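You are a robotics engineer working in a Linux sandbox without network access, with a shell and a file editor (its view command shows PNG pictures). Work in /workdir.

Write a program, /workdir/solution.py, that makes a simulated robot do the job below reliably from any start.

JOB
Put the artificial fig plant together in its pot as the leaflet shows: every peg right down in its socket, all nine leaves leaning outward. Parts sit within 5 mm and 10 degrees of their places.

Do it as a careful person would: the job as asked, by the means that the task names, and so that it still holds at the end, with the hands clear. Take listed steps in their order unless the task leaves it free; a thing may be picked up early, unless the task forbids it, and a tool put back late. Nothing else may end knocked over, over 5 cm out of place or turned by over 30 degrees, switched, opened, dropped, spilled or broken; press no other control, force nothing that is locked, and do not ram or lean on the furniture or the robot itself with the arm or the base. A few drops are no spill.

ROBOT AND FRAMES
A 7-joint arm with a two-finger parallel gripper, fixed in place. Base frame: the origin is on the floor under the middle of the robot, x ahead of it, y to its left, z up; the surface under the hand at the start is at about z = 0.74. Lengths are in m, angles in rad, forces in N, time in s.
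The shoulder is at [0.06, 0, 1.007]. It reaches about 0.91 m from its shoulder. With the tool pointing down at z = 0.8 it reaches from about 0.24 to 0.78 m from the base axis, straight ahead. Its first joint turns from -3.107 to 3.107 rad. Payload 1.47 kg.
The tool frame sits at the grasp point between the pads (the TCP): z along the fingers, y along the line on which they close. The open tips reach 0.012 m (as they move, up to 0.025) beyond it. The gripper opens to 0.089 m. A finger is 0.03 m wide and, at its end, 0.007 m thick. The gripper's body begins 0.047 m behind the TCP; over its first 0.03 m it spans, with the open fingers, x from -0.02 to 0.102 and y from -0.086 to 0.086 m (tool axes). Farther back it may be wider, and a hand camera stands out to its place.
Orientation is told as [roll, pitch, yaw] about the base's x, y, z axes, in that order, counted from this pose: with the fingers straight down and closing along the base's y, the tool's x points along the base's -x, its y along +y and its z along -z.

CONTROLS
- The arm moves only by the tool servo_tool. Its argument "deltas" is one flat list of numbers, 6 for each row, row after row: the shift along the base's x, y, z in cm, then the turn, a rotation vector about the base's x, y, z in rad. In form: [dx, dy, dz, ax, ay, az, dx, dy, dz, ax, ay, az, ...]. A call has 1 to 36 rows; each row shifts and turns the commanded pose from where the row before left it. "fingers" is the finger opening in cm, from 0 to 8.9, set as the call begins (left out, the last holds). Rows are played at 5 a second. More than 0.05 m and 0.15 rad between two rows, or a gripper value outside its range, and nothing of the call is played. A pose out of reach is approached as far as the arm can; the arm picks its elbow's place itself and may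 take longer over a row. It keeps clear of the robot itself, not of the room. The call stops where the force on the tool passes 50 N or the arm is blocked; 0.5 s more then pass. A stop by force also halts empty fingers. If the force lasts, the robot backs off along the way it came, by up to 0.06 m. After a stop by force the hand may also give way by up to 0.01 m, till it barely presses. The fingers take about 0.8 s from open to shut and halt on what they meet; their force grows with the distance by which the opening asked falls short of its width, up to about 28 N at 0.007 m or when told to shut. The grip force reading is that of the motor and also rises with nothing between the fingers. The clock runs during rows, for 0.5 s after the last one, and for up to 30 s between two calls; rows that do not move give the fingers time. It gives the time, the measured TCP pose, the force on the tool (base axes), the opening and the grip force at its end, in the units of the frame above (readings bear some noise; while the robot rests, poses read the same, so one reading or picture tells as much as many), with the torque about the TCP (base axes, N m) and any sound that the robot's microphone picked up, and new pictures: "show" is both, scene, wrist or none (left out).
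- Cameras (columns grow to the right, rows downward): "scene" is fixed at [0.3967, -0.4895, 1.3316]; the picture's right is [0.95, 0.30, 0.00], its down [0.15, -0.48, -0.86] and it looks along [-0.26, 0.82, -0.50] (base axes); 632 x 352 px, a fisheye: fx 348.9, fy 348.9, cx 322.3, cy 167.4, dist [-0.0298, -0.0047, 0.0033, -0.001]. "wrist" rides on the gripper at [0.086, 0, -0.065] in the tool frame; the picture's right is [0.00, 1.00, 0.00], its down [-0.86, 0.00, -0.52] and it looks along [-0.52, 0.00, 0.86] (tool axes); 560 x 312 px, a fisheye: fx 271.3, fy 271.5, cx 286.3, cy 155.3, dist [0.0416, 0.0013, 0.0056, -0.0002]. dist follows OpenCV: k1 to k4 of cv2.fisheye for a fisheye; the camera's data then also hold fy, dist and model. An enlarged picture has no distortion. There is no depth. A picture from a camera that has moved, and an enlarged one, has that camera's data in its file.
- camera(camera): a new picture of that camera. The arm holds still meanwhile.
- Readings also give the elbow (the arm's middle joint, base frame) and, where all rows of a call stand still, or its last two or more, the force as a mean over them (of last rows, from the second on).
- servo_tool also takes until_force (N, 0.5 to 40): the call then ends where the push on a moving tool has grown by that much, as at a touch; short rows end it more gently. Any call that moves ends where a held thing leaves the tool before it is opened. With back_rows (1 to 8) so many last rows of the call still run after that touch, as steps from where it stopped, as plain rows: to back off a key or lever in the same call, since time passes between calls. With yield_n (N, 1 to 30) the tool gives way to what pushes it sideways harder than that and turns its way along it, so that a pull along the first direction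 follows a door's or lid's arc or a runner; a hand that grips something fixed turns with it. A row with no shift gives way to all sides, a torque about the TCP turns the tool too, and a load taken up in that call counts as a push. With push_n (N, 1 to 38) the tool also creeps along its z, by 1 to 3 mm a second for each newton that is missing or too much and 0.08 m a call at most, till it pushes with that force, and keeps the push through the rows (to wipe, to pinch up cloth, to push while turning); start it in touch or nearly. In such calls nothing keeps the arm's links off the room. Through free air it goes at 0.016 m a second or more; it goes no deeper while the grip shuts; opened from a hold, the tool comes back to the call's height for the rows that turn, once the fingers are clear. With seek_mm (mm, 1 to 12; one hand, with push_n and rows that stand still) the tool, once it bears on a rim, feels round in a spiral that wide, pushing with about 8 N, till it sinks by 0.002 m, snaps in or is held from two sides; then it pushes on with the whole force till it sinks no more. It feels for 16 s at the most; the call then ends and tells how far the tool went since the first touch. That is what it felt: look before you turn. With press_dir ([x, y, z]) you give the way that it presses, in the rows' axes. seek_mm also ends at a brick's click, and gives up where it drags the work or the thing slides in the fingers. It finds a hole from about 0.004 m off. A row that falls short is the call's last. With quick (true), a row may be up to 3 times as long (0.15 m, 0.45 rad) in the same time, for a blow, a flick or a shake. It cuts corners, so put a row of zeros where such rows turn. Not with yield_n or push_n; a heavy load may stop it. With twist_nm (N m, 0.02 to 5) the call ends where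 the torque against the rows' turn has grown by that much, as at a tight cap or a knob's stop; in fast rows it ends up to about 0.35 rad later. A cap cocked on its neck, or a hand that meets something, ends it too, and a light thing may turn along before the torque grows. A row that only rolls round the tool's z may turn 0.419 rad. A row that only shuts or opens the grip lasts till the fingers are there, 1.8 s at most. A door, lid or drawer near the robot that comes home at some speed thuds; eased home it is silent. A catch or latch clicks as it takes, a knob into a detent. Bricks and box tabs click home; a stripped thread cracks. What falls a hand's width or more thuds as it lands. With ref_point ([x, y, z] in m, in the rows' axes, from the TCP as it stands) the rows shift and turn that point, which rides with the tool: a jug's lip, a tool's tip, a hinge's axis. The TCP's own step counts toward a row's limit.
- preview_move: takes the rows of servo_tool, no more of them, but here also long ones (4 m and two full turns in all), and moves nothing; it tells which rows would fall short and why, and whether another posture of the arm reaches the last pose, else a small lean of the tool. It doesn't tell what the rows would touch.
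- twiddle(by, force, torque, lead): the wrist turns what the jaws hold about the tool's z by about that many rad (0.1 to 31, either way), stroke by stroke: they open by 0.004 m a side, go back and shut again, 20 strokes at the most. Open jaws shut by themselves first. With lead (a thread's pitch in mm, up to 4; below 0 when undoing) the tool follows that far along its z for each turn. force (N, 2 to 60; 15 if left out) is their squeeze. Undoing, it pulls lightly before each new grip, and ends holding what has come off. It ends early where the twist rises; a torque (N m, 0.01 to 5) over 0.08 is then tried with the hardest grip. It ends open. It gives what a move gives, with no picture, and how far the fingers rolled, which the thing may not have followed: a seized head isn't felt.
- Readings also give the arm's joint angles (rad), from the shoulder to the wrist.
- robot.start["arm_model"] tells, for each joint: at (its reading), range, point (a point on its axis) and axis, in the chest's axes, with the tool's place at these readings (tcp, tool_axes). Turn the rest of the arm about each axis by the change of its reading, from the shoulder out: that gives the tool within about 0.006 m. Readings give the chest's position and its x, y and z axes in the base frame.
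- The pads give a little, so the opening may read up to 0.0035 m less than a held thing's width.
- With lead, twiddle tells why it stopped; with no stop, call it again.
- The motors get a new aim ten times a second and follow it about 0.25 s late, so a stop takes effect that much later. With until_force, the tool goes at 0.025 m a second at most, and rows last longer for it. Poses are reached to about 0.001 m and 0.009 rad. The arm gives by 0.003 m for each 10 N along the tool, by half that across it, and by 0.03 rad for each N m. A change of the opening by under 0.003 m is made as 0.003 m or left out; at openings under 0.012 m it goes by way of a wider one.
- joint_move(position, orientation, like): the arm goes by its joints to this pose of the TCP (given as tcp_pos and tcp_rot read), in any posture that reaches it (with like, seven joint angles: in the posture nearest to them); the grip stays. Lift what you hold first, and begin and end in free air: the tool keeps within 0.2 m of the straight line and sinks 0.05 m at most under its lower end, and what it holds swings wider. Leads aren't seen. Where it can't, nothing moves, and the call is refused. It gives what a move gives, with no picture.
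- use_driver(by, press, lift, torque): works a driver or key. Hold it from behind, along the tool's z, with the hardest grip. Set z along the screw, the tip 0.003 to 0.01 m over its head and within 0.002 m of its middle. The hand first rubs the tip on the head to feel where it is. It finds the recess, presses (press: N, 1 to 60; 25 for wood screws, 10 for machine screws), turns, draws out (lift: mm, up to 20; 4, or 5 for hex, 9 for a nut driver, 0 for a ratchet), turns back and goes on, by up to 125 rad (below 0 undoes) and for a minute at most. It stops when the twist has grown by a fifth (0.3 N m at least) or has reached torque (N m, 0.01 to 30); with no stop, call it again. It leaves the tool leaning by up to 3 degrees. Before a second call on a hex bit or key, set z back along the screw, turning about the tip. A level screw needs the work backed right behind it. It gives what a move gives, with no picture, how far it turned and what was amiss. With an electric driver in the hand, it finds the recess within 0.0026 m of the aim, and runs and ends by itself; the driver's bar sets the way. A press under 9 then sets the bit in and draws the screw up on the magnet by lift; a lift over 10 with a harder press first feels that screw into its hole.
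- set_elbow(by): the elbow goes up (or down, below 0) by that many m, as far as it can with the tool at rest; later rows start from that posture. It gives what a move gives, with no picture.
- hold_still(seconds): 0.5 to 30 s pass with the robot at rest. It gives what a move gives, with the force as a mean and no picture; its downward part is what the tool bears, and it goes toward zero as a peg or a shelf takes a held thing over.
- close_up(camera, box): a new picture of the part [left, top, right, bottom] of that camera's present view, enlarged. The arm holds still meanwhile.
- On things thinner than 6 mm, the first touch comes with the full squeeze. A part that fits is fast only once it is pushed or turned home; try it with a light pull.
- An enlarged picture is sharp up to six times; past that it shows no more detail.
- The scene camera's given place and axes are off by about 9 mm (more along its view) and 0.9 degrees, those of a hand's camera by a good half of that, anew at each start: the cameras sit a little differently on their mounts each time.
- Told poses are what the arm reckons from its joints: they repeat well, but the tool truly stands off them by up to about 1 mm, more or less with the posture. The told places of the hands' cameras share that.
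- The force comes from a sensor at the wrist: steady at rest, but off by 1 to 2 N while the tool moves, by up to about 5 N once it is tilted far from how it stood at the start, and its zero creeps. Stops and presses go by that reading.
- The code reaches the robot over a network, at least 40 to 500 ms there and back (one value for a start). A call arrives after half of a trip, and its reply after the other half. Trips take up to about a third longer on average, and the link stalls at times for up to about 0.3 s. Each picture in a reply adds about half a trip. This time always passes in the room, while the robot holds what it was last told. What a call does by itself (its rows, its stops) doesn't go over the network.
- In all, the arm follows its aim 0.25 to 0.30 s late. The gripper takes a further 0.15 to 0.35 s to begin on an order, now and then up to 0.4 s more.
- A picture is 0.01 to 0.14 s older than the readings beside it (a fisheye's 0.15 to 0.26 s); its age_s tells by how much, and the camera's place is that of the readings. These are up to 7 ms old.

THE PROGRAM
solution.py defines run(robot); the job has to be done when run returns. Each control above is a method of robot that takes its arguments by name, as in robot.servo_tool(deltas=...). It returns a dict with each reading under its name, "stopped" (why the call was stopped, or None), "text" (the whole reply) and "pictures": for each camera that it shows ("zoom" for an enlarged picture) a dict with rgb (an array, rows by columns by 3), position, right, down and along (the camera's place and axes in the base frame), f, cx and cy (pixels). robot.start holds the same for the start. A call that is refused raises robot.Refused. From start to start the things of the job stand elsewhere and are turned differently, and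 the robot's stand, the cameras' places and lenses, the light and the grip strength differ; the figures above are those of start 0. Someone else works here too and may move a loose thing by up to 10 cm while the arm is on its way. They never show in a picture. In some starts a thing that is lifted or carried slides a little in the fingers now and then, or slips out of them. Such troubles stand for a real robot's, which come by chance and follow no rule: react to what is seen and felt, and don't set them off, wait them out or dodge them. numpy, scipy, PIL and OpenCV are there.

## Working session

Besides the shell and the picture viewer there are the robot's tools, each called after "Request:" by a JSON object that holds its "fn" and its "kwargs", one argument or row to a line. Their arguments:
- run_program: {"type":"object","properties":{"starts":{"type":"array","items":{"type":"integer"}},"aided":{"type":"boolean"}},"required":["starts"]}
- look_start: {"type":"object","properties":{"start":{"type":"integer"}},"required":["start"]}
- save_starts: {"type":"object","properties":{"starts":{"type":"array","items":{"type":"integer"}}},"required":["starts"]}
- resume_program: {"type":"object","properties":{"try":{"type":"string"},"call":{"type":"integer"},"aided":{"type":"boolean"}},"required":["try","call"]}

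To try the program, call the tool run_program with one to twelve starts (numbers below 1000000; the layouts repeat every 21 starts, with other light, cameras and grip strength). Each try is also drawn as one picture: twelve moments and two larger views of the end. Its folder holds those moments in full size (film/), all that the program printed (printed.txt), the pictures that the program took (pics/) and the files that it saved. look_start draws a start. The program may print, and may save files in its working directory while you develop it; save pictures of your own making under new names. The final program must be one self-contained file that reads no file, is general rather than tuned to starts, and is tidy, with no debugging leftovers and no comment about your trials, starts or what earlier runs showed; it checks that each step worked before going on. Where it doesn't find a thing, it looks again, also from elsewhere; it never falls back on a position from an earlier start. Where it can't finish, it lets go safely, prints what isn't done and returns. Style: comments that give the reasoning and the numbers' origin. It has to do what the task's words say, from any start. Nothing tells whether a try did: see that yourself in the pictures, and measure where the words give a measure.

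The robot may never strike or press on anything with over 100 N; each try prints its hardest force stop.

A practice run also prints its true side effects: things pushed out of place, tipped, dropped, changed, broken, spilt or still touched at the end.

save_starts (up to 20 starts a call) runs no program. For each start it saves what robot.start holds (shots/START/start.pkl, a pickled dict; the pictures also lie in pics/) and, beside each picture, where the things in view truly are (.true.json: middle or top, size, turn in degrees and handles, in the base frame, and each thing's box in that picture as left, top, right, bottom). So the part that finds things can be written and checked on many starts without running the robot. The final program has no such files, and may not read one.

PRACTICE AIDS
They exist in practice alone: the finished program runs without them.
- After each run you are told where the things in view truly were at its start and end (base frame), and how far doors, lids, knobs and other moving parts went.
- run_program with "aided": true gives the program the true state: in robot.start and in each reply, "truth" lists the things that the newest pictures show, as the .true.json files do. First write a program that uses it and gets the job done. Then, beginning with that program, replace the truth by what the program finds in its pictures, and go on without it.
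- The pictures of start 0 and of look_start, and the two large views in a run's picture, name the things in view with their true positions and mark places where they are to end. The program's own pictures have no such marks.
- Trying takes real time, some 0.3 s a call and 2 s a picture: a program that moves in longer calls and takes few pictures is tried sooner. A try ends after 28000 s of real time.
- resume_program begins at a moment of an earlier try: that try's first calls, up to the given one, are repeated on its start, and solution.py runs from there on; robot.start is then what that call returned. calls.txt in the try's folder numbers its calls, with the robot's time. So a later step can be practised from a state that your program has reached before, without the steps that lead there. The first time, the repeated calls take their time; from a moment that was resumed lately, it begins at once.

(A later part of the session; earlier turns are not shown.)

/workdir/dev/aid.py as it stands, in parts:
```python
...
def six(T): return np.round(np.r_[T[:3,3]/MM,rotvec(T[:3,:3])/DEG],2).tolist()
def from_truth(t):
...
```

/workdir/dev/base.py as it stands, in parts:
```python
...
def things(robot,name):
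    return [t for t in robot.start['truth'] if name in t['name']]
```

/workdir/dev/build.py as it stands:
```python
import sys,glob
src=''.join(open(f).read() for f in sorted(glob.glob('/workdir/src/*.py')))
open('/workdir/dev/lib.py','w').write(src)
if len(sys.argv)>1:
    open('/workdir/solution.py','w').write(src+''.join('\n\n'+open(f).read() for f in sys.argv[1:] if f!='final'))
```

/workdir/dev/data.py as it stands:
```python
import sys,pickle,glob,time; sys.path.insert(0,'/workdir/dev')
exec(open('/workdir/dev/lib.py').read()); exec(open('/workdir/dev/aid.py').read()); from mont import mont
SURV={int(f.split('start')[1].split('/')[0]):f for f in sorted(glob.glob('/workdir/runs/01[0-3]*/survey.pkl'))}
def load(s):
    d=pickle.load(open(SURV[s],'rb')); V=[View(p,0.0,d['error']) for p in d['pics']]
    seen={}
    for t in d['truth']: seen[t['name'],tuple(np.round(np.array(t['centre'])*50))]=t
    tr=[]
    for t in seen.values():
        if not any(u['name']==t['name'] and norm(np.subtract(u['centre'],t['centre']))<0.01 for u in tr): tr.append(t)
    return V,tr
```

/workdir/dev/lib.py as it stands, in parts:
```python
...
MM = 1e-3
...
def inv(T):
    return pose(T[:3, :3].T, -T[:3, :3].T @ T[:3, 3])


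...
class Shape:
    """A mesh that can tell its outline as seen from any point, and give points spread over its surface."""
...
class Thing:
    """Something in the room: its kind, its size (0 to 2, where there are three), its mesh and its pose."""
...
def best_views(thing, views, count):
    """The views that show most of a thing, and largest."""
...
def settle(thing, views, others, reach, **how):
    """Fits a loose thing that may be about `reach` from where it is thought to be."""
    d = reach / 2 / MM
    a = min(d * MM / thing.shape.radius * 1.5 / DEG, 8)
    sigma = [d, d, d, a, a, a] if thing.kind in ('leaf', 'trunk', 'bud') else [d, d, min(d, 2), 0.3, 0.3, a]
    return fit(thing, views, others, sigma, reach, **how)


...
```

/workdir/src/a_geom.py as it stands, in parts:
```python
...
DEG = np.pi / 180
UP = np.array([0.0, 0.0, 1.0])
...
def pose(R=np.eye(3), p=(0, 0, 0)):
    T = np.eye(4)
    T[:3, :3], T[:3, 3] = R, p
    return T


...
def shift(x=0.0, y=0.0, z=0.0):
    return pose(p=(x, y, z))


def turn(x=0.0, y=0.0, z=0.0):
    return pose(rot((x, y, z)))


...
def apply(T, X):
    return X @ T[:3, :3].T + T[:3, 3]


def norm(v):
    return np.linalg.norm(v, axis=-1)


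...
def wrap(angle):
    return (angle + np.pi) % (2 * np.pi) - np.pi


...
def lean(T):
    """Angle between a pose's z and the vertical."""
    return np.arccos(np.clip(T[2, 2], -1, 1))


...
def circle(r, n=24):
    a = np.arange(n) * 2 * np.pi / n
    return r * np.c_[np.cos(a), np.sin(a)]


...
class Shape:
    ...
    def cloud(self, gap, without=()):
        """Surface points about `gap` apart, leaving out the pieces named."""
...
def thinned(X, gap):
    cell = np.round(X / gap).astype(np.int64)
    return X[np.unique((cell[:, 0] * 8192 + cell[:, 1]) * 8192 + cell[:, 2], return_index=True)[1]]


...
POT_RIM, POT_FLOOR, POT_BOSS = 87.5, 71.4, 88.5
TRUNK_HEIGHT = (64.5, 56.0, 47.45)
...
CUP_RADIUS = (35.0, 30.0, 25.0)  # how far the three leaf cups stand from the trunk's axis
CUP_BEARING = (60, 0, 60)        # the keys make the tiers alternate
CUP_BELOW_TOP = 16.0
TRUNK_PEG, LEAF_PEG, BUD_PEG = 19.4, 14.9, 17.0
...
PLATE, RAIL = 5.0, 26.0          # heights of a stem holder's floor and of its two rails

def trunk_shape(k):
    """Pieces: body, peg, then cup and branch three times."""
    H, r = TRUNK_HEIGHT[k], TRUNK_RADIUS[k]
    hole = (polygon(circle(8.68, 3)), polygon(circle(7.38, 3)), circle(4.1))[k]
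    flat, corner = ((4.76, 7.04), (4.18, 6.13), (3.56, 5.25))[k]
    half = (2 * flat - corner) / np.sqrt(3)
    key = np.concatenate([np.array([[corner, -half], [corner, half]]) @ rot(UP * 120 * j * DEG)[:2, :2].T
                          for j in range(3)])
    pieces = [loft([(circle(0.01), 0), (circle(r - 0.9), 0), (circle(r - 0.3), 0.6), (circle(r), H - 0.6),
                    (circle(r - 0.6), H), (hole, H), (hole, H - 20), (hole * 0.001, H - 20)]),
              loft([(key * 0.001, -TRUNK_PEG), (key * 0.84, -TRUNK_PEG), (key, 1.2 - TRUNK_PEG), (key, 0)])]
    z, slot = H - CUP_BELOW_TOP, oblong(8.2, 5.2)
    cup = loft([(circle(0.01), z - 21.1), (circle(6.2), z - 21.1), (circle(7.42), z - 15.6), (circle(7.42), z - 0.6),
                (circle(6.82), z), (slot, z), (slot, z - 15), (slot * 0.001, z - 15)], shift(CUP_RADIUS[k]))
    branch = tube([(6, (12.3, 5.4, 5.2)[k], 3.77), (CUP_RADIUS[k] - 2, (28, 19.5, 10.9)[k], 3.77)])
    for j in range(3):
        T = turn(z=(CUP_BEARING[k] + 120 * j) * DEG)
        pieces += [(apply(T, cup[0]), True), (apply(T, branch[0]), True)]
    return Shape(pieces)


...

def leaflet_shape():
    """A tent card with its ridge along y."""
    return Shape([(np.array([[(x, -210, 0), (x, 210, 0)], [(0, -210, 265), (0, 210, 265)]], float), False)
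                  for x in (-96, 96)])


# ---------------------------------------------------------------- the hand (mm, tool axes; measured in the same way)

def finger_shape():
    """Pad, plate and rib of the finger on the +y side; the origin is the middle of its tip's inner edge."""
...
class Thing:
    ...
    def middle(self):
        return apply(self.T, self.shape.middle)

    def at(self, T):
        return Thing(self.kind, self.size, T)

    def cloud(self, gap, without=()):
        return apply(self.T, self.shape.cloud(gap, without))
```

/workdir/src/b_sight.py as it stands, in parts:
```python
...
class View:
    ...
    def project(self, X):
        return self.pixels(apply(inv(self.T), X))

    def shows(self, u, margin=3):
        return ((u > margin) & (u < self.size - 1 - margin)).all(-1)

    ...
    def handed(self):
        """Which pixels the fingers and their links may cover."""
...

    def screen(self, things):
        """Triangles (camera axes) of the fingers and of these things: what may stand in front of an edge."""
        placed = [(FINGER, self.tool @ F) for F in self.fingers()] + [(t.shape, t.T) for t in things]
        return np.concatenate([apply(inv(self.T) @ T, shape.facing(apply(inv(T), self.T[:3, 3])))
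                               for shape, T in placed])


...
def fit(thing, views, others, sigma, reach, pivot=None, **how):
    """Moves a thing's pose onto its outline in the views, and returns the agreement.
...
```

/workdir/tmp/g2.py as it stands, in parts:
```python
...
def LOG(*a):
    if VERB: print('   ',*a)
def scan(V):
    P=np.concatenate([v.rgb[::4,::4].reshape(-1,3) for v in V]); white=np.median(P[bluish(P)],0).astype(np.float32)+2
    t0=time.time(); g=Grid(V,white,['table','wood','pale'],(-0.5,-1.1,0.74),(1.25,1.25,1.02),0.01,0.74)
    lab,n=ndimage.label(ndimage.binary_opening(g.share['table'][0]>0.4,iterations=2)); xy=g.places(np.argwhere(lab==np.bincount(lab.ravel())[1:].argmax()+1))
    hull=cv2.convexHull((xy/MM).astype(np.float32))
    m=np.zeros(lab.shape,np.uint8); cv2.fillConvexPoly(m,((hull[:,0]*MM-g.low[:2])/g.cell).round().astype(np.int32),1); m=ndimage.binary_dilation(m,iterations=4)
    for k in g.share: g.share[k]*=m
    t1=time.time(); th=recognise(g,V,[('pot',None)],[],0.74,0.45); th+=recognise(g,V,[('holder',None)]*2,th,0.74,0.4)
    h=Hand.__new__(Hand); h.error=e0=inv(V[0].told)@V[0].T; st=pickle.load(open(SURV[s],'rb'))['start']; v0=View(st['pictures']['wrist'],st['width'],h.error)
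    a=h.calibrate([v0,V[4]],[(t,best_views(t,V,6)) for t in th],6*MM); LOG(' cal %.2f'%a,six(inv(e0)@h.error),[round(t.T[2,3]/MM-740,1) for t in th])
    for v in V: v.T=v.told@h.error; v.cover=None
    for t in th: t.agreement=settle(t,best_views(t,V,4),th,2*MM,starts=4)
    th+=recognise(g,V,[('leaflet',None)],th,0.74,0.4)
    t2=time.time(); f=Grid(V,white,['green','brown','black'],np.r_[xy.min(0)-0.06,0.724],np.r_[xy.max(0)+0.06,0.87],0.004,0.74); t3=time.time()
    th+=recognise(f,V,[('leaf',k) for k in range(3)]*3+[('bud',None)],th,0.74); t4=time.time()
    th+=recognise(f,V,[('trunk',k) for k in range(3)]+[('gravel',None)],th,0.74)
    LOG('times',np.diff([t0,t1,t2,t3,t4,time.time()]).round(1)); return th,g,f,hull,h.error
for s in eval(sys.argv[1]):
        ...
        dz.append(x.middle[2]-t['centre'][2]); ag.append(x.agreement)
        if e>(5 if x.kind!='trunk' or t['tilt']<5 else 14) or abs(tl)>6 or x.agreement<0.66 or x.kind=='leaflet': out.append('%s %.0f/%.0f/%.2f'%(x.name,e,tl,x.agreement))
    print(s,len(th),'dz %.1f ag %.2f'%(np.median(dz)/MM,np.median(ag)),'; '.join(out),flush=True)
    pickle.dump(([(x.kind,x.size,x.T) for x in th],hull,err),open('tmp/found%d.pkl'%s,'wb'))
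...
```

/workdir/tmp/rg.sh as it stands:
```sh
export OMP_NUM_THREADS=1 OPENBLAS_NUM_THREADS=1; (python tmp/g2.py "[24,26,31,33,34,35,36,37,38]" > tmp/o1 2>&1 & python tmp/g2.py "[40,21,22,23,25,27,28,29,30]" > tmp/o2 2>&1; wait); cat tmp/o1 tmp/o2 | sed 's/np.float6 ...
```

View /workdir/tmp/a.png

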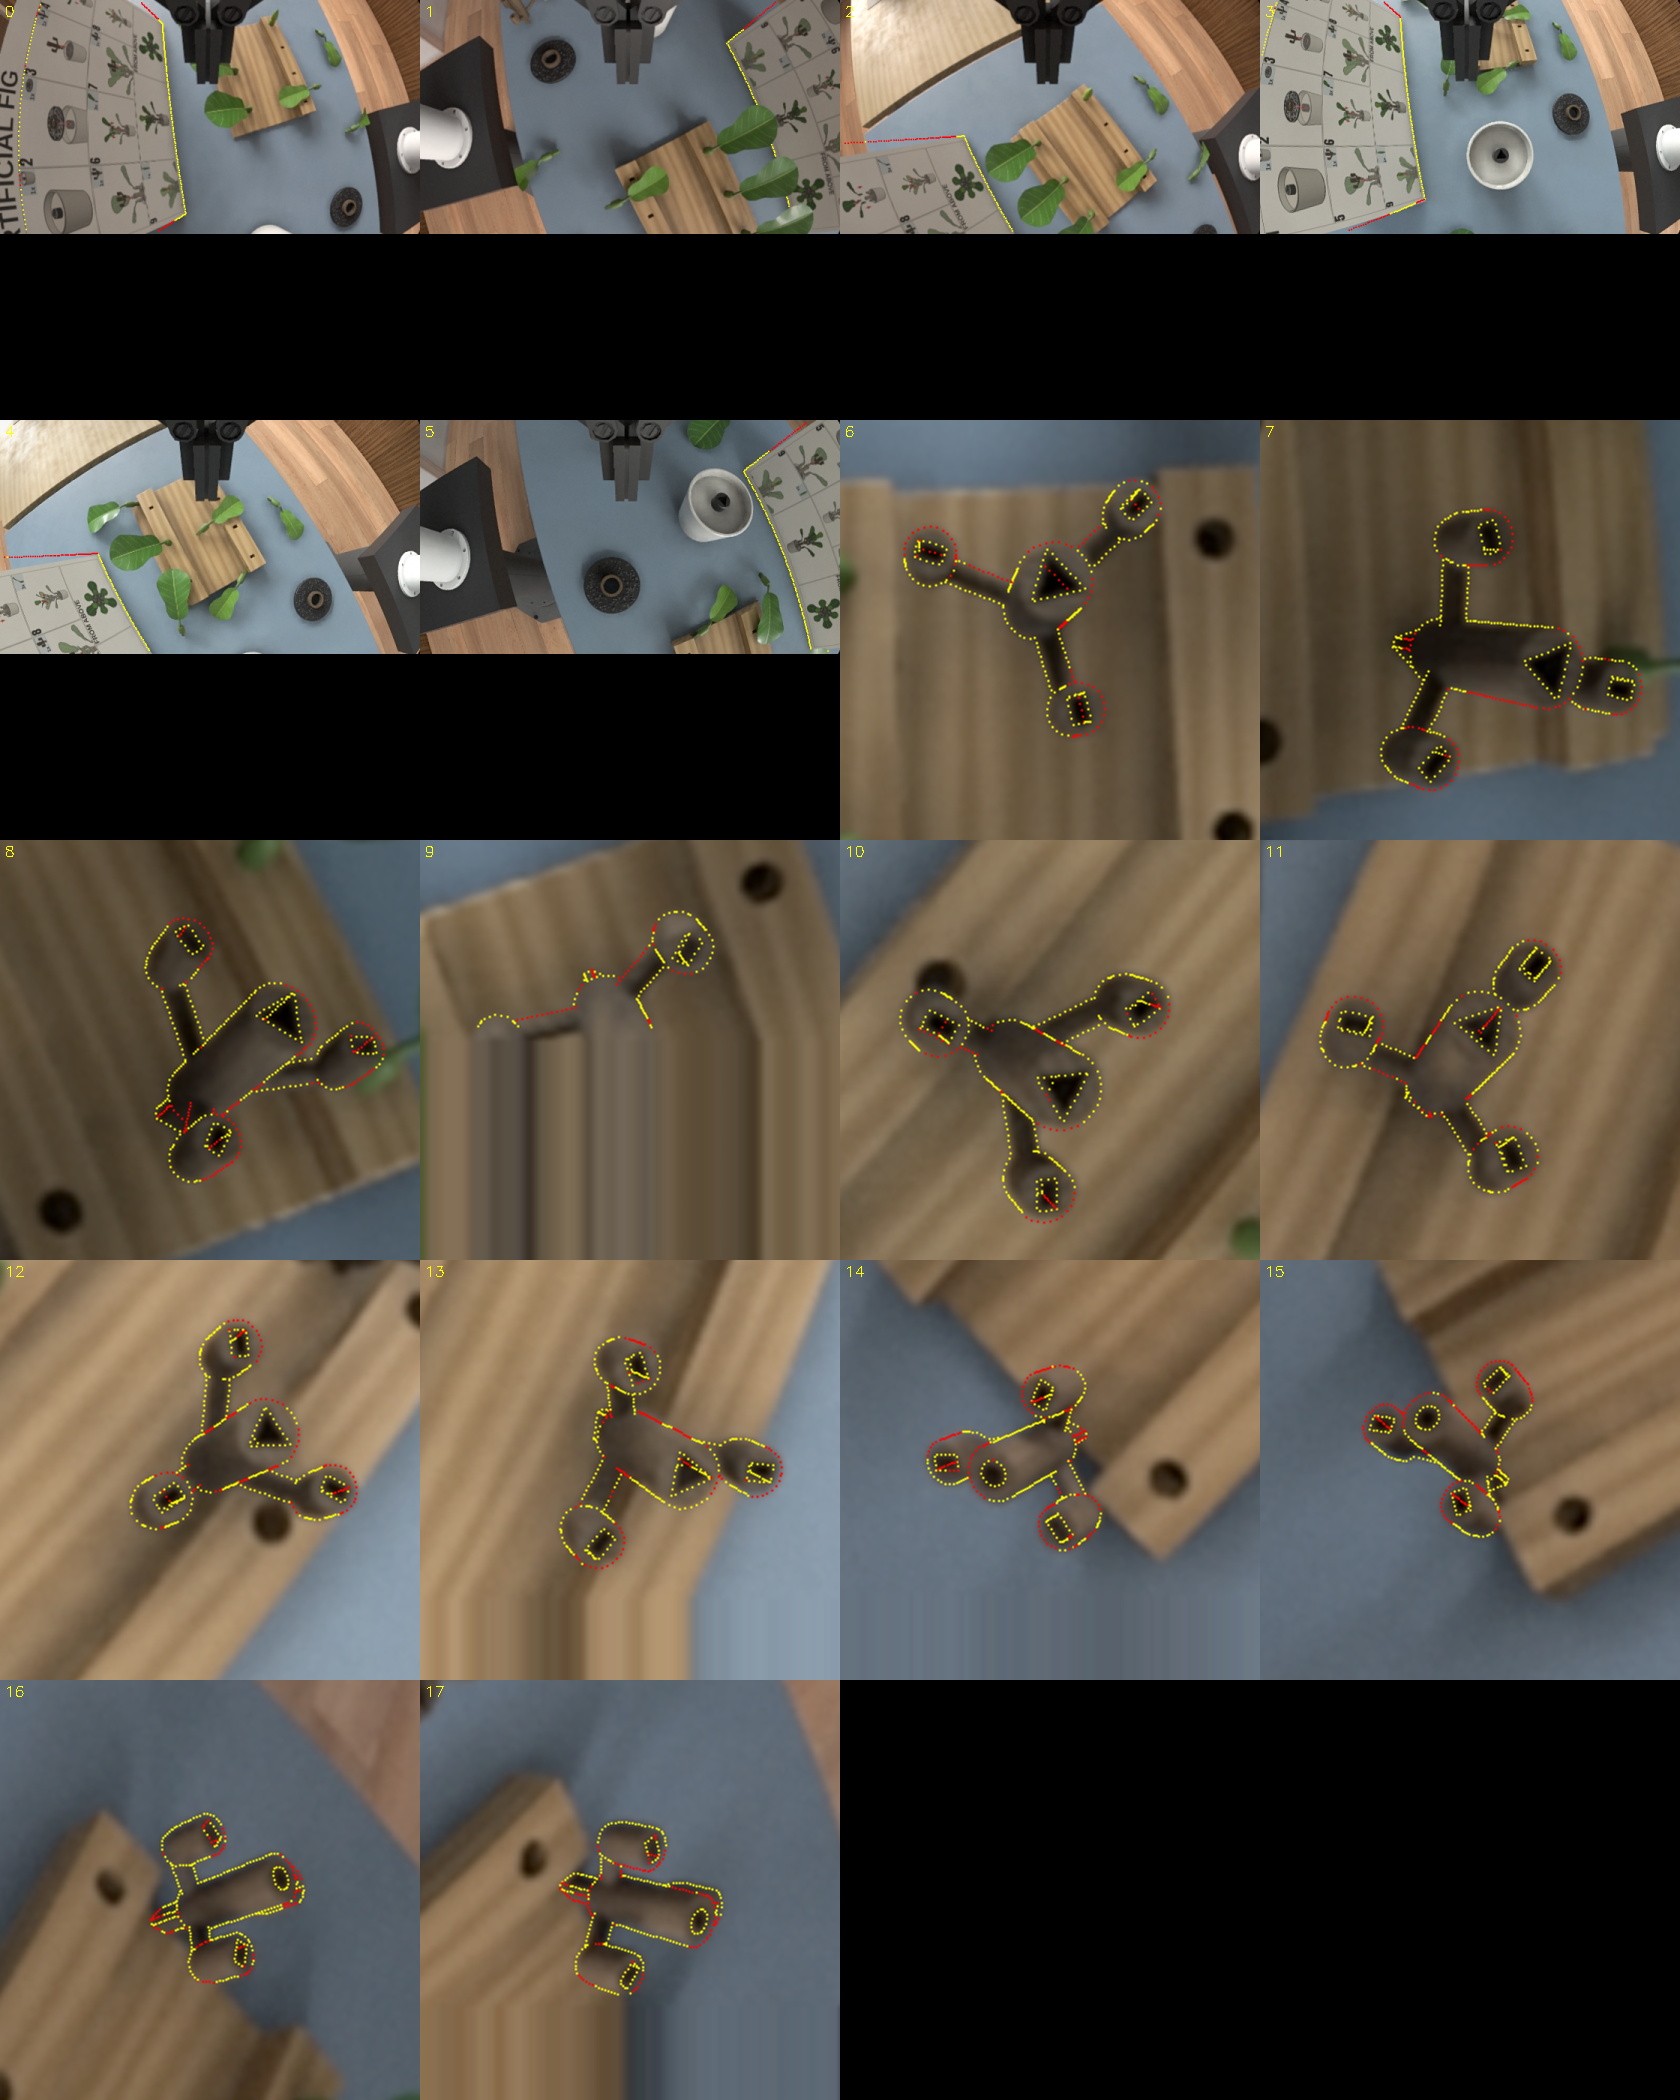

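```bash
cd /workdir && cat > tmp/g4.py <<'E'
exec(open('dev/data.py').read())
D=[]
for s in (31,33,35,37,38,40,26,34):
    V,tr=load(s); th,hull,err=pickle.load(open('tmp/found%d.pkl'%s,'rb')); th=[Thing(*t) for t in th]
    for v in V: v.T=v.told@err
    D.append((V,[t for t in tr if 'leaflet' in t['name']][0],th))
for ridge in (10,20,30,40,50,70,96):
    Thing.shapes['leaflet',None]=Shape([(np.array([[(-96,-210,0),(-96,210,0)],[(ridge,-210,265),(ridge,210,265)]],float),False)]); A=[]
    for V,tr,th in D:
        t=from_truth(tr); T0=t.T; A.append(settle(t,best_views(t,V,6),[x for x in th if x.kind!='leaflet'],8*MM,starts=8))
    print(ridge,np.round(A,2),six(inv(T0)@t.T))
E
python tmp/g4.py; for s in 38 40 22 28 34; do python tmp/g2.py "[$s]" v | sed 's/np.float64//g' | grep -v "trunk\|gravel\|holder\|pot \|times\|cal " | cut -c1-150 | tail -8; done
```

```text
10 [0.81 0.81 0.77 0.84 0.85 0.84 0.79 0.88] [1.91, 2.12, 2.9, -0.0, 0.12, -0.01]
20 [0.81 0.82 0.78 0.87 0.87 0.86 0.82 0.89] [1.94, 2.03, 2.74, -0.0, 0.2, -0.01]
30 [0.84 0.85 0.87 0.9  0.92 0.91 0.85 0.94] [1.97, 1.86, 2.51, -0.01, 0.32, -0.03]
40 [0.9  0.96 0.95 0.95 0.95 0.99 0.93 0.98] [1.88, 1.9, 2.32, -0.01, 0.5, -0.02]
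50 [0.99 0.99 1.   1.   0.99 0.99 0.97 0.99] [1.48, 1.71, 3.44, -0.09, 0.11, -0.12]
70 [0.95 0.95 0.89 0.96 0.96 0.88 0.92 0.96] [1.56, 2.43, 3.21, 0.11, 0.2, 0.09]
96 [0.86 0.83 0.87 0.76 0.84 0.83 0.86 0.94] [1.29, 2.15, 3.87, 0.05, 0.0, -0.0]
    large leaf [0.723 0.349 0.743] [('large le', (0.63), (0.91)), ('medium l', (0.57), (0.59)), ('medium l', (0.56), (0.64)), ('medium l', (0.55), (0.
    large leaf [0.638 0.038 0.796] [('large le', (0.62), (0.93)), ('large le', (0.61), (0.46)), ('large le', (0.6), (0.93)), ('large le', (0.6), (0.93
    small leaf [ 0.451 -0.308  0.797] [('small le', (0.58), (0.86))]
    medium leaf [ 0.56  -0.484  0.753] [('medium l', (0.57), (0.78)), ('medium l', (0.56), (0.77)), ('medium l', (0.54), (0.78)), ('small le', (0.44),
    small leaf [ 0.454 -0.436  0.796] [('small le', (0.54), (0.9))]
    medium leaf [0.628 0.04  0.788] [('medium l', (0.54), (0.83))]
    bud [ 0.43  -0.501  0.781] [('bud', (0.47), (0.86))]
38 18 dz -0.6 ag 0.86 medium leaf 180/-7/0.78; leaflet 9/0/0.77
    large leaf [0.597 0.243 0.796] [('large le', (0.71), (0.96)), ('large le', (0.67), (0.96)), ('large le', (0.65), (0.96)), ('large le', (0.6), (0.4
    medium leaf [ 0.599 -0.361  0.743] [('medium l', (0.7), (0.93)), ('medium l', (0.68), (0.93)), ('medium l', (0.66), (0.92)), ('medium l', (0.63), 
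    small leaf [ 0.365 -0.249  0.744] [('small le', (0.68), (0.96)), ('small le', (0.66), (0.96)), ('small le', (0.63), (0.64)), ('small le', (0.63), 
    large leaf [0.59  0.366 0.755] [('large le', (0.67), (0.92)), ('large le', (0.66), (0.92)), ('large le', (0.64), (0.92)), ('large le', (0.62), (0.
    small leaf [ 0.398 -0.417  0.797] [('small le', (0.58), (0.9))]
    small leaf [ 0.409 -0.48   0.796] [('small le', (0.57), (0.86))]
    medium leaf [0.588 0.251 0.79 ] [('medium l', (0.53), (0.85))]
    bud [ 0.395 -0.548  0.782] [('bud', (0.45), (0.8))]
    small leaf [ 0.291 -0.346  0.745] [('small le', (0.67), (0.94)), ('small le', (0.61), (0.58)), ('small le', (0.6), (0.6)), ('small le', (0.6), (0.
    small leaf [ 0.389 -0.471  0.759] [('small le', (0.66), (0.9)), ('small le', (0.65), (0.9)), ('small le', (0.58), (0.56)), ('small le', (0.58), (0
    medium leaf [ 0.55  -0.346  0.799] [('medium l', (0.66), (0.83)), ('medium l', (0.58), (0.82))]
    medium leaf [ 0.55  -0.426  0.799] [('medium l', (0.55), (0.87))]
    medium leaf [0.607 0.072 0.744] [('medium l', (0.54), (0.55))]
    medium leaf [0.583 0.081 0.789] [('medium l', (0.54), (0.36)), ('medium l', (0.45), (0.24))]
    medium leaf [0.518 0.245 0.789] [('medium l', (0.53), (0.47)), ('medium l', (0.52), (0.71))]
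    bud [ 0.387 -0.523  0.782] [('bud', (0.45), (0.8)), ('bud', (0.33), (0.42))]
    large leaf [ 0.581 -0.126  0.767] [('large le', (0.52), (0.31)), ('large le', (0.48), (0.32)), ('large le', (0.47), (0.27)), ('medium l', (0.4), (
    medium leaf [ 0.472 -0.094  0.767] [('medium l', (0.52), (0.38)), ('large le', (0.4), (0.31))]
    large leaf [0.683 0.358 0.811] [('large le', (0.49), (0.36)), ('medium l', (0.39), (0.36))]
    large leaf [0.679 0.501 0.742] [('large le', (0.49), (0.88))]
    bud [ 0.399 -0.366  0.784] [('bud', (0.46), (0.74)), ('bud', (0.33), (0.31))]
    medium leaf [ 0.31  -0.314  0.761] [('medium l', (0.46), (0.37))]
    medium leaf [0.584 0.266 0.768] [('medium l', (0.46), (0.42))]
    medium leaf [0.608 0.264 0.809] [('medium l', (0.44), (0.47))]
    large leaf [0.324 0.66  0.743] [('large le', (0.56), (0.93)), ('large le', (0.51), (0.93)), ('medium l', (0.49), (0.54)), ('large le', (0.49), (0.
    bud [0.549 0.074 0.753] [('medium l', (0.54), (0.53)), ('medium l', (0.5), (0.42)), ('bud', (0.36), (0.77))]
    small leaf [ 0.744 -0.053  0.747] [('small le', (0.54), (0.62)), ('small le', (0.47), (0.44))]
    medium leaf [0.352 0.52  0.797] [('medium l', (0.53), 0)]
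    medium leaf [0.346 0.531 0.784] [('medium l', (0.47), (0.41))]
    medium leaf [0.346 0.52  0.767] [('medium l', (0.45), (0.37))]
    medium leaf [0.584 0.329 0.771] [('medium l', (0.43), (0.3))]
    medium leaf [0.321 0.67  0.756] [('medium l', (0.43), (0.37))]
```

```bash
cd /workdir && python - <<'E'
s=open('src/a_geom.py').read()
a=s.index('def leaflet_shape'); b=s.index('# ---------------------------------------------------------------- the hand')
s=s[:a]+'''def leaflet_shape():
    """Pieces: a sheet that faces -x and leans back by 30 degrees, and the room taken by its prop."""
    shape = Shape([(np.array([[(x, -210, 2), (x, 210, 2)], [(57, -210, 265), (57, 210, 265)]], float), False)
                   for x in (-95, 96)])
    shape.usable = shape.edge_piece == 0
    return shape


'''+s[b:]
open('src/a_geom.py','w').write(s)
s=open('src/b_sight.py').read()
s=s.replace('''    def screen(self, things):''','''    def covered(self, things):
        """Which pixels of a fisheye picture these things take up."""
        mask = np.zeros(self.rgb.shape[:2], np.uint8)
        for thing in things:
            u = self.project(thing.cloud(2.5 * MM))
            u = u[self.shows(u, 0)].round().astype(int)
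            mask[u[:, 1], u[:, 0]] = 1
        return cv2.dilate(mask, np.ones((5, 5))) > 0

    def screen(self, things):''')
open('src/b_sight.py','w').write(s)
E
cat > src/e_find.py <<'E'


# ---------------------------------------------------------------- finding things
# Each picture is sorted into colour classes, and the pictures are cast back into a grid over the table. A thing
# shows there as a patch of its own shape; its mesh is slid over the grid, and the best places are then checked
# against the edges in the pictures.

COLOUR = dict(leaf='green', bud='green', trunk='brown', gravel='black', pot='pale', holder='wood', leaflet='pale')
LYING = (41, 52, 62)  # degrees by which the three leaves lean when they rest on peg and blade; from their meshes


def bluish(rgb):
    """The table top is the only blue thing of any size."""
    r, g, b = np.moveaxis(rgb.astype(float), -1, 0)
    return (b > 1.08 * r) & (g < 1.05 * b) & (b > 40)


def classes(view, white):
    """How well each pixel fits each class, from 0 to 1. Colours count relative to the table's (`white`), which
    takes out the camera's cast; the bounds lie half way between the values measured on the things."""
    r, g, b = np.moveaxis(np.log((cv2.GaussianBlur(view.rgb.astype(np.float32), (0, 0), 0.8) + 2) / white), -1, 0)
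    warm, green, bright = r - b, g - (r + b) / 2, np.float32((r + g + b) / 3)
    spot = cv2.morphologyEx(bright, cv2.MORPH_BLACKHAT, cv2.getStructuringElement(cv2.MORPH_ELLIPSE, (15, 15)))

    def over(value, bound, soft):
        return np.clip((value - bound) / (2 * soft) + 0.5, 0, 1)

    leafy, woody = over(green, 0.2, 0.08), over(warm, 0.55, 0.1)
    grey = over(warm, 0.17, 0.07) * (1 - woody) * (1 - leafy)
    return dict(green=leafy, table=1 - over(warm, 0.17, 0.07), wood=woody * (1 - leafy),
                brown=over(warm, 0.45, 0.1) * (1 - leafy) * over(-bright, 0.5, 0.35),
                black=grey * over(-bright, 0.75, 0.15), pale=grey * over(bright, -0.65, 0.15),
                hole=cv2.dilate(over(spot, 0.6, 0.25), np.ones((3, 3))) * (1 - leafy))


class Grid:
    """For each cell over a stretch of table and each class, the share of the views that see that class there.
    The pixels of the fingers and of things already known do not count."""

    def __init__(self, views, white, names, known, low, high, cell, table):
        self.low, self.cell, self.table = np.asarray(low, float), cell, table
        self.count = nx, ny, nz = np.ceil((high - self.low) / cell).astype(int)
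        ground = self.low[:2] + cell * np.stack(np.meshgrid(np.arange(nx), np.arange(ny)), -1)
        sums = np.zeros((nz, ny, nx, len(names) + 1), np.float32)
        for view in views:
            eye, found = view.T[:3, 3], classes(view, white)
            image = np.stack([found[name] for name in names] + [np.ones(view.rgb.shape[:2])], -1).astype(np.float32)
            image[view.handed() | view.covered(known)] = 0
            u = view.project(np.dstack([ground, np.full((ny, nx), table)])).astype(np.float32)
            near = (1 / (((ground - eye[:2]) ** 2).sum(2) + (eye[2] - table) ** 2)).astype(np.float32)
            flat = cv2.remap(image, u[..., 0], u[..., 1], cv2.INTER_LINEAR) * near[..., None] ** 1.5
            cx, cy = (eye[:2] - self.low[:2]) / cell
            for k, z in enumerate(self.low[2] + cell * np.arange(nz)):
                s = (eye[2] - z) / (eye[2] - table)  # a higher layer is the table's picture shrunk towards the eye
                if s > 0.15:
                    sums[k] += cv2.warpAffine(flat, np.array([[s, 0, cx - s * cx], [0, s, cy - s * cy]]), (nx, ny))
        # A view from 0.4 m weighs 16. The 6 keeps what only one view shows from counting in full.
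        self.share = {name: sums[..., k] / (sums[..., -1] + 6) for k, name in enumerate(names)}

    def places(self, cells):
        """The x and y of cells given as rows and columns."""
        return self.low[:2] + self.cell * np.asarray(cells)[:, ::-1]

    def score(self, poses, name, points, weights):
        X = (points @ poses[:, :3, :3].transpose(0, 2, 1) + poses[:, None, :3, 3] - self.low) / self.cell
        return ndimage.map_coordinates(self.share[name], X.T[::-1], order=1).T @ weights


def attitudes(thing):
    """The ways in which a thing may rest: its tilt, and heights (mm) of its lowest point above the table."""
    if thing.kind == 'leaf':  # in a holder; on peg and blade, maybe across a rail; on its back
        tilts = [LYING[thing.size] + d for d in (-14, 0, 14)] + [-140, -122]
        return [(turn(y=4 * DEG), [RAIL - LEAF_PEG])] + [
            (turn(x=roll * DEG) @ turn(y=tilt * DEG), [0, 12, RAIL]) for tilt in tilts for roll in (-22, 0, 22)]
    if thing.kind == 'trunk':  # on its peg; on two cups with peg or top; on its top
        between_cups = turn(z=-(CUP_BEARING[thing.size] + 60) * DEG)
        return [(turn(y=tilt * DEG) @ between_cups, [0, 6, RAIL]) for tilt in (0, 65, 85, 128, 180)]
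    if thing.kind == 'bud':
        return [(np.eye(4), [0, RAIL - BUD_PEG]), (turn(y=88 * DEG), [0, 8, RAIL])]
    return [(np.eye(4), [0, 8, RAIL] if thing.kind == 'gravel' else [0])]


def stencil(thing, tilt, gap, count):
    """A class, with points (in the thing's axes) that should show it and points `gap` beside them that should
    not. The first weigh 1 in all and the others -1."""
    name, dense = COLOUR[thing.kind], apply(tilt, thing.shape.cloud(gap / 2))
    if thing.kind == 'leaflet':  # it hides what is behind it, so only its footprint stands out
        dense = dense * (1, 1, 0)
    if thing.kind == 'trunk' and lean(tilt) < 0.1:  # a trunk hardly shows against a holder, but its sockets do
        name, gap, dense = 'hole', 1.3 * gap, apply(tilt, np.array([S[:3, 3] for S in cups(thing.size) + top(thing.size)[:1]]))
    random = np.random.default_rng(0)
    inside = dense[random.permutation(len(dense))[:count]]
    beside = (dense[:, None] + np.c_[circle(gap, 6), np.zeros(6)]).reshape(-1, 3)
    squeeze = (1, 1, 0.4)  # the views are from above, so they tell heights less well
    beside = thinned(beside[cKDTree(dense * squeeze).query(beside * squeeze)[0] > 0.7 * gap], gap / 2)
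    beside = beside[random.permutation(len(beside))[:count]]
    return (name, apply(inv(tilt), np.r_[inside, beside]),
            np.r_[np.full(len(inside), 1 / len(inside)), np.full(len(beside), -1 / len(beside))])


def guesses(grid, thing):
    """Poses at which a thing's shape shows in a grid, as things with a score."""
    gap, (nx, ny, _) = 1.8 * grid.cell, grid.count
    whole = dict(pot=1, gravel=1).get(thing.kind, 360)
    turns = np.arange(0, whole, 15 if thing.kind in ('leaf', 'bud') else 7.5) * DEG
    found = []
    for tilt, heights in attitudes(thing):
        name, points, weights = stencil(thing, tilt, gap, 70)
        share, stride = grid.share[name], 1 if name == 'hole' else 2
        cells = np.argwhere(ndimage.maximum_filter(share.max(0), 3)[::stride, ::stride] > 0.4) * stride
        centred = tilt @ pose(p=-points[weights > 0].mean(0))
        floor = grid.table - apply(centred, thing.shape.corners)[:, 2].min()
        tries = [shift(z=floor + height * MM) @ turn(z=a) @ centred for height in heights for a in turns]
        steps = [np.round((apply(T, points) - UP * grid.low[2]) / grid.cell).astype(int) @ (1, nx, nx * ny) for T in tries]
        scores = np.array([share.take((cells @ (nx, 1))[:, None] + step, mode='clip') @ weights for step in steps])
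        for k, i in zip(*np.unravel_index(np.argsort(-scores, axis=None)[:400], scores.shape)):
            if scores[k, i] > 0.12:
                found.append((scores[k, i], shift(*grid.places(cells[i:i + 1])[0]) @ tries[k], tilt))
    kept, middles = [], np.zeros((0, 3))
    for score, T, tilt in sorted(found, key=lambda f: -f[0]):  # the best four unlike ones in each neighbourhood
        guess = thing.at(T)
        near = np.flatnonzero(norm(middles - guess.middle) < 5 * gap)
        if len(kept) < 48 and len(near) < 4 and not any(alike(guess, kept[k], 2.5 * gap) for k in near):
            guess.tilt = tilt
            kept, middles = kept + [guess], np.r_[middles, [guess.middle]]
    random = np.random.default_rng(0)
    for guess in kept:  # each is shaken into place by ever smaller random steps
        marks = stencil(thing, guess.tilt, gap, 160)
        free = np.array([1, 1, 1, 1, 1, 1] if lean(guess.tilt) > 0.1 else [1, 1, 0.3, 0, 0, 1])
        for size in np.geomspace(1, 0.15, 14):
            steps = random.normal(size=(24, 6)) * free * size * grid.cell
            steps[0] = 0
            poses = np.tile(guess.T, (len(steps), 1, 1))
            R = Rotation.from_rotvec(steps[:, 3:] * 1.5 / thing.shape.radius).as_matrix()
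            poses[:, :3, :3] = R @ guess.T[:3, :3]
            poses[:, :3, 3] = guess.middle + steps[:, :3] + R @ (guess.T[:3, 3] - guess.middle)
            scores = grid.score(poses, *marks)
            guess.T, guess.score = poses[scores.argmax()], scores.max()
    return kept


def alike(a, b, within):
    """Whether two things are of one kind and lie in nearly the same way, allowing for their symmetry."""
    if a.name != b.name or norm(a.middle - b.middle) > within:
        return False
    order = dict(trunk=3, pot=24, gravel=24, bud=24).get(a.kind, 1)
    R = a.T[:3, :3].T @ b.T[:3, :3]
    spin = wrap(order * np.arctan2(R[1, 0] - R[0, 1], R[0, 0] + R[1, 1])) / order
    return np.hypot(np.arccos(np.clip(R[2, 2], -1, 1)), spin) * a.shape.radius < within


def shared(a, b, within):
    """The share of a's surface that lies near b's."""
    if norm(a.middle - b.middle) > a.shape.radius + b.shape.radius:
        return 0.0
    return (cKDTree(b.cloud(7 * MM)).query(a.cloud(7 * MM))[0] < within).mean()


def in_sight(thing, view, mask):
    """The share of a thing that a view shows outside a mask."""
    X = thing.cloud(max(7 * MM, thing.shape.radius / 10))
    u = view.project(X)
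    u = u[view.shows(u)].astype(int)
    return (~mask[u[:, 1], u[:, 0]]).sum() / len(X)


def best_views(thing, views, count):
    """The views that show most of a thing, and largest."""
    worth = np.array([in_sight(thing, view, view.handed()) / norm(thing.middle - view.T[:3, 3]) for view in views])
    return [views[k] for k in np.argsort(-worth)[:count] if worth[k] > 0.3 * worth.max()]


def settle(thing, views, others, reach, **how):
    """Fits a loose thing that may be about `reach` from where it is thought to be."""
    d = reach / 2 / MM
    a = min(d * MM / thing.shape.radius * 1.5 / DEG, 8)
    level = thing.kind not in ('leaf', 'trunk', 'bud', 'gravel')
    tip = 0.2 if level else min(a, 2) if lean(thing.T) < 0.1 else a
    return fit(thing, views, others, [d, d, min(d, 2) if level else d, tip, tip, a], reach, **how)


def recognise(grid, views, wanted, known, enough):
    """Finds as many as it can of the wanted things (kinds and sizes, one entry for each), best first."""
    wanted, found = list(wanted), []
    pool = [g for kind, size in dict.fromkeys(wanted) for g in guesses(grid, Thing(kind, size))]
    pool = [g for g in sorted(pool, key=lambda g: -g.score) if g.score > 0.15]
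    for _ in range(len(wanted) + 6):
        pool = [g for g in pool if (g.kind, g.size) in wanted]
        if not pool:
            break
        rivals = pool[:1]
        for g in pool[1:]:
            if len(rivals) < 5 and g.score > 0.6 * pool[0].score and shared(g, pool[0], 3 * grid.cell) > 0.4:
                if not any(alike(g, r, 2 * grid.cell) for r in rivals):
                    rivals.append(g)
        pool = [g for g in pool if not any(alike(g, r, 2 * grid.cell) for r in rivals)]
        for g in rivals:
            chosen = best_views(g, views, 4)
            g.agreement = settle(g, chosen, known + found, 2 * grid.cell, starts=16, count=200) if chosen else 0
            # An outline may also fit by slipping onto a thing found before, or onto a smaller copy in front of it.
            twins = [t for t in known + found if COLOUR[t.kind] == COLOUR[g.kind] and t.kind != 'leaflet'
                     and norm(t.middle - g.middle) < 0.15]
            if twins and sum(in_sight(g, v, v.covered(twins)) - 0.3 * in_sight(g, v, v.handed()) for v in chosen) < 0:
                g.agreement = 0
        best = max(rivals, key=lambda g: g.agreement + 0.3 * g.score)
        LOG(best.name, best.middle.round(3), [(g.name[:8], round(g.score, 2), round(g.agreement, 2)) for g in rivals])
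        if best.agreement > enough:
            wanted.remove((best.kind, best.size))
            found.append(best)
            pool = [g for g in pool if shared(g, best, 3 * grid.cell) < 0.5]
    return found
E
python - <<'E'
s=open('/workdir/src/a_geom.py').read()
s=s.replace('''def trunk_shape(k):''','''def cups(k):
    """Where the three leaves sit on trunk k, in its axes (metres)."""
    return [turn(z=(CUP_BEARING[k] + 120 * j) * DEG) @ shift(CUP_RADIUS[k] * MM, 0, (TRUNK_HEIGHT[k] - CUP_BELOW_TOP) * MM)
            for j in range(3)]


def top(k):
    """The three ways in which the next piece sits on trunk k, or on the pot's boss for k = -1."""
    return [turn(z=120 * j * DEG) @ shift(z=(TRUNK_HEIGHT[k] if k >= 0 else POT_BOSS) * MM) for j in range(3)]


def trunk_shape(k):''')
open('/workdir/src/a_geom.py','w').write(s)
s=open('/workdir/tmp/g2.py').read()
s=s.replace("['table','wood','pale'],","['table','wood','pale'],[],").replace(",0.74,0.45)",",0.45)").replace(",0.74,0.4)",",0.4)").replace("[('leaflet',None)],th,0.4)","[('leaflet',None)],th,0.7)")
a=s.index("    t2=time.time()"); b=s.index("    LOG('times'")
s=s[:a]+'''    t2=t3=t4=time.time(); W=[('leaf',k) for k in range(3)]*3+[('bud',None)]+[('trunk',k) for k in range(3)]+[('gravel',None)]
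    for enough in (0.75,0.62,0.55):
        if not W: break
        LOG('round',enough,W)
        f=Grid(V,white,['green','brown','black','hole'],[t for t in th if t.kind!='holder'],np.r_[xy.min(0)-0.06,0.724],np.r_[xy.max(0)+0.06,0.87],0.004,0.74)
        for kinds in (('leaf','bud'),('gravel',),('trunk',)):
            new=recognise(f,V,[w for w in W if w[0] in kinds],th,enough-0.12*(kinds==('trunk',))); th+=new
            for t in new: W.remove((t.kind,t.size))
'''+s[b:]
s=s.replace("or x.kind=='leaflet'","").replace("print(s,len(th),","print(s,'%.0fs'%(time.time()-T0),len(th),").replace("    V,tr=load(s);","    T0=time.time(); V,tr=load(s);")
open('/workdir/tmp/g2.py','w').write(s)
E
python dev/build.py; sh tmp/rg.sh
```

```text
24 13s 18 dz -1.4 ag 0.92 
26 12s 18 dz -0.9 ag 0.90 bud 3/1/0.64
31 10s 18 dz -1.8 ag 0.93 
33 10s 18 dz -0.9 ag 0.92 
34 14s 18 dz -1.1 ag 0.87 long trunk 2/0/0.65; medium trunk 2/0/0.64; short trunk 2/1/0.66
35 9s 18 dz -0.9 ag 0.89 
36 11s 18 dz -1.1 ag 0.93 
37 10s 18 dz -0.9 ag 0.93 leaflet 6/0/1.00
38 11s 18 dz -0.7 ag 0.90 
40 10s 18 dz -0.8 ag 0.91 
21 9s 18 dz -1.7 ag 0.92 bud 5/2/0.79
22 11s 18 dz -0.3 ag 0.89 long trunk 2/0/0.65; short trunk 1/0/0.55
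23 9s 18 dz -0.6 ag 0.91 
25 12s 18 dz -1.2 ag 0.88 medium trunk 3/1/0.65; bud 4/1/0.61
27 9s 18 dz -1.3 ag 0.90 bud 5/1/0.78; holder 2/0/0.64
28 13s 16 dz -0.7 ag 0.88 medium leaf 143/3/0.91; holder 29/0/0.69; MISSING leaflet[0.783, -0.217, 0.873]
29 10s 18 dz -1.3 ag 0.91 
30 12s 18 dz -0.8 ag 0.89 holder 2/0/0.65
```

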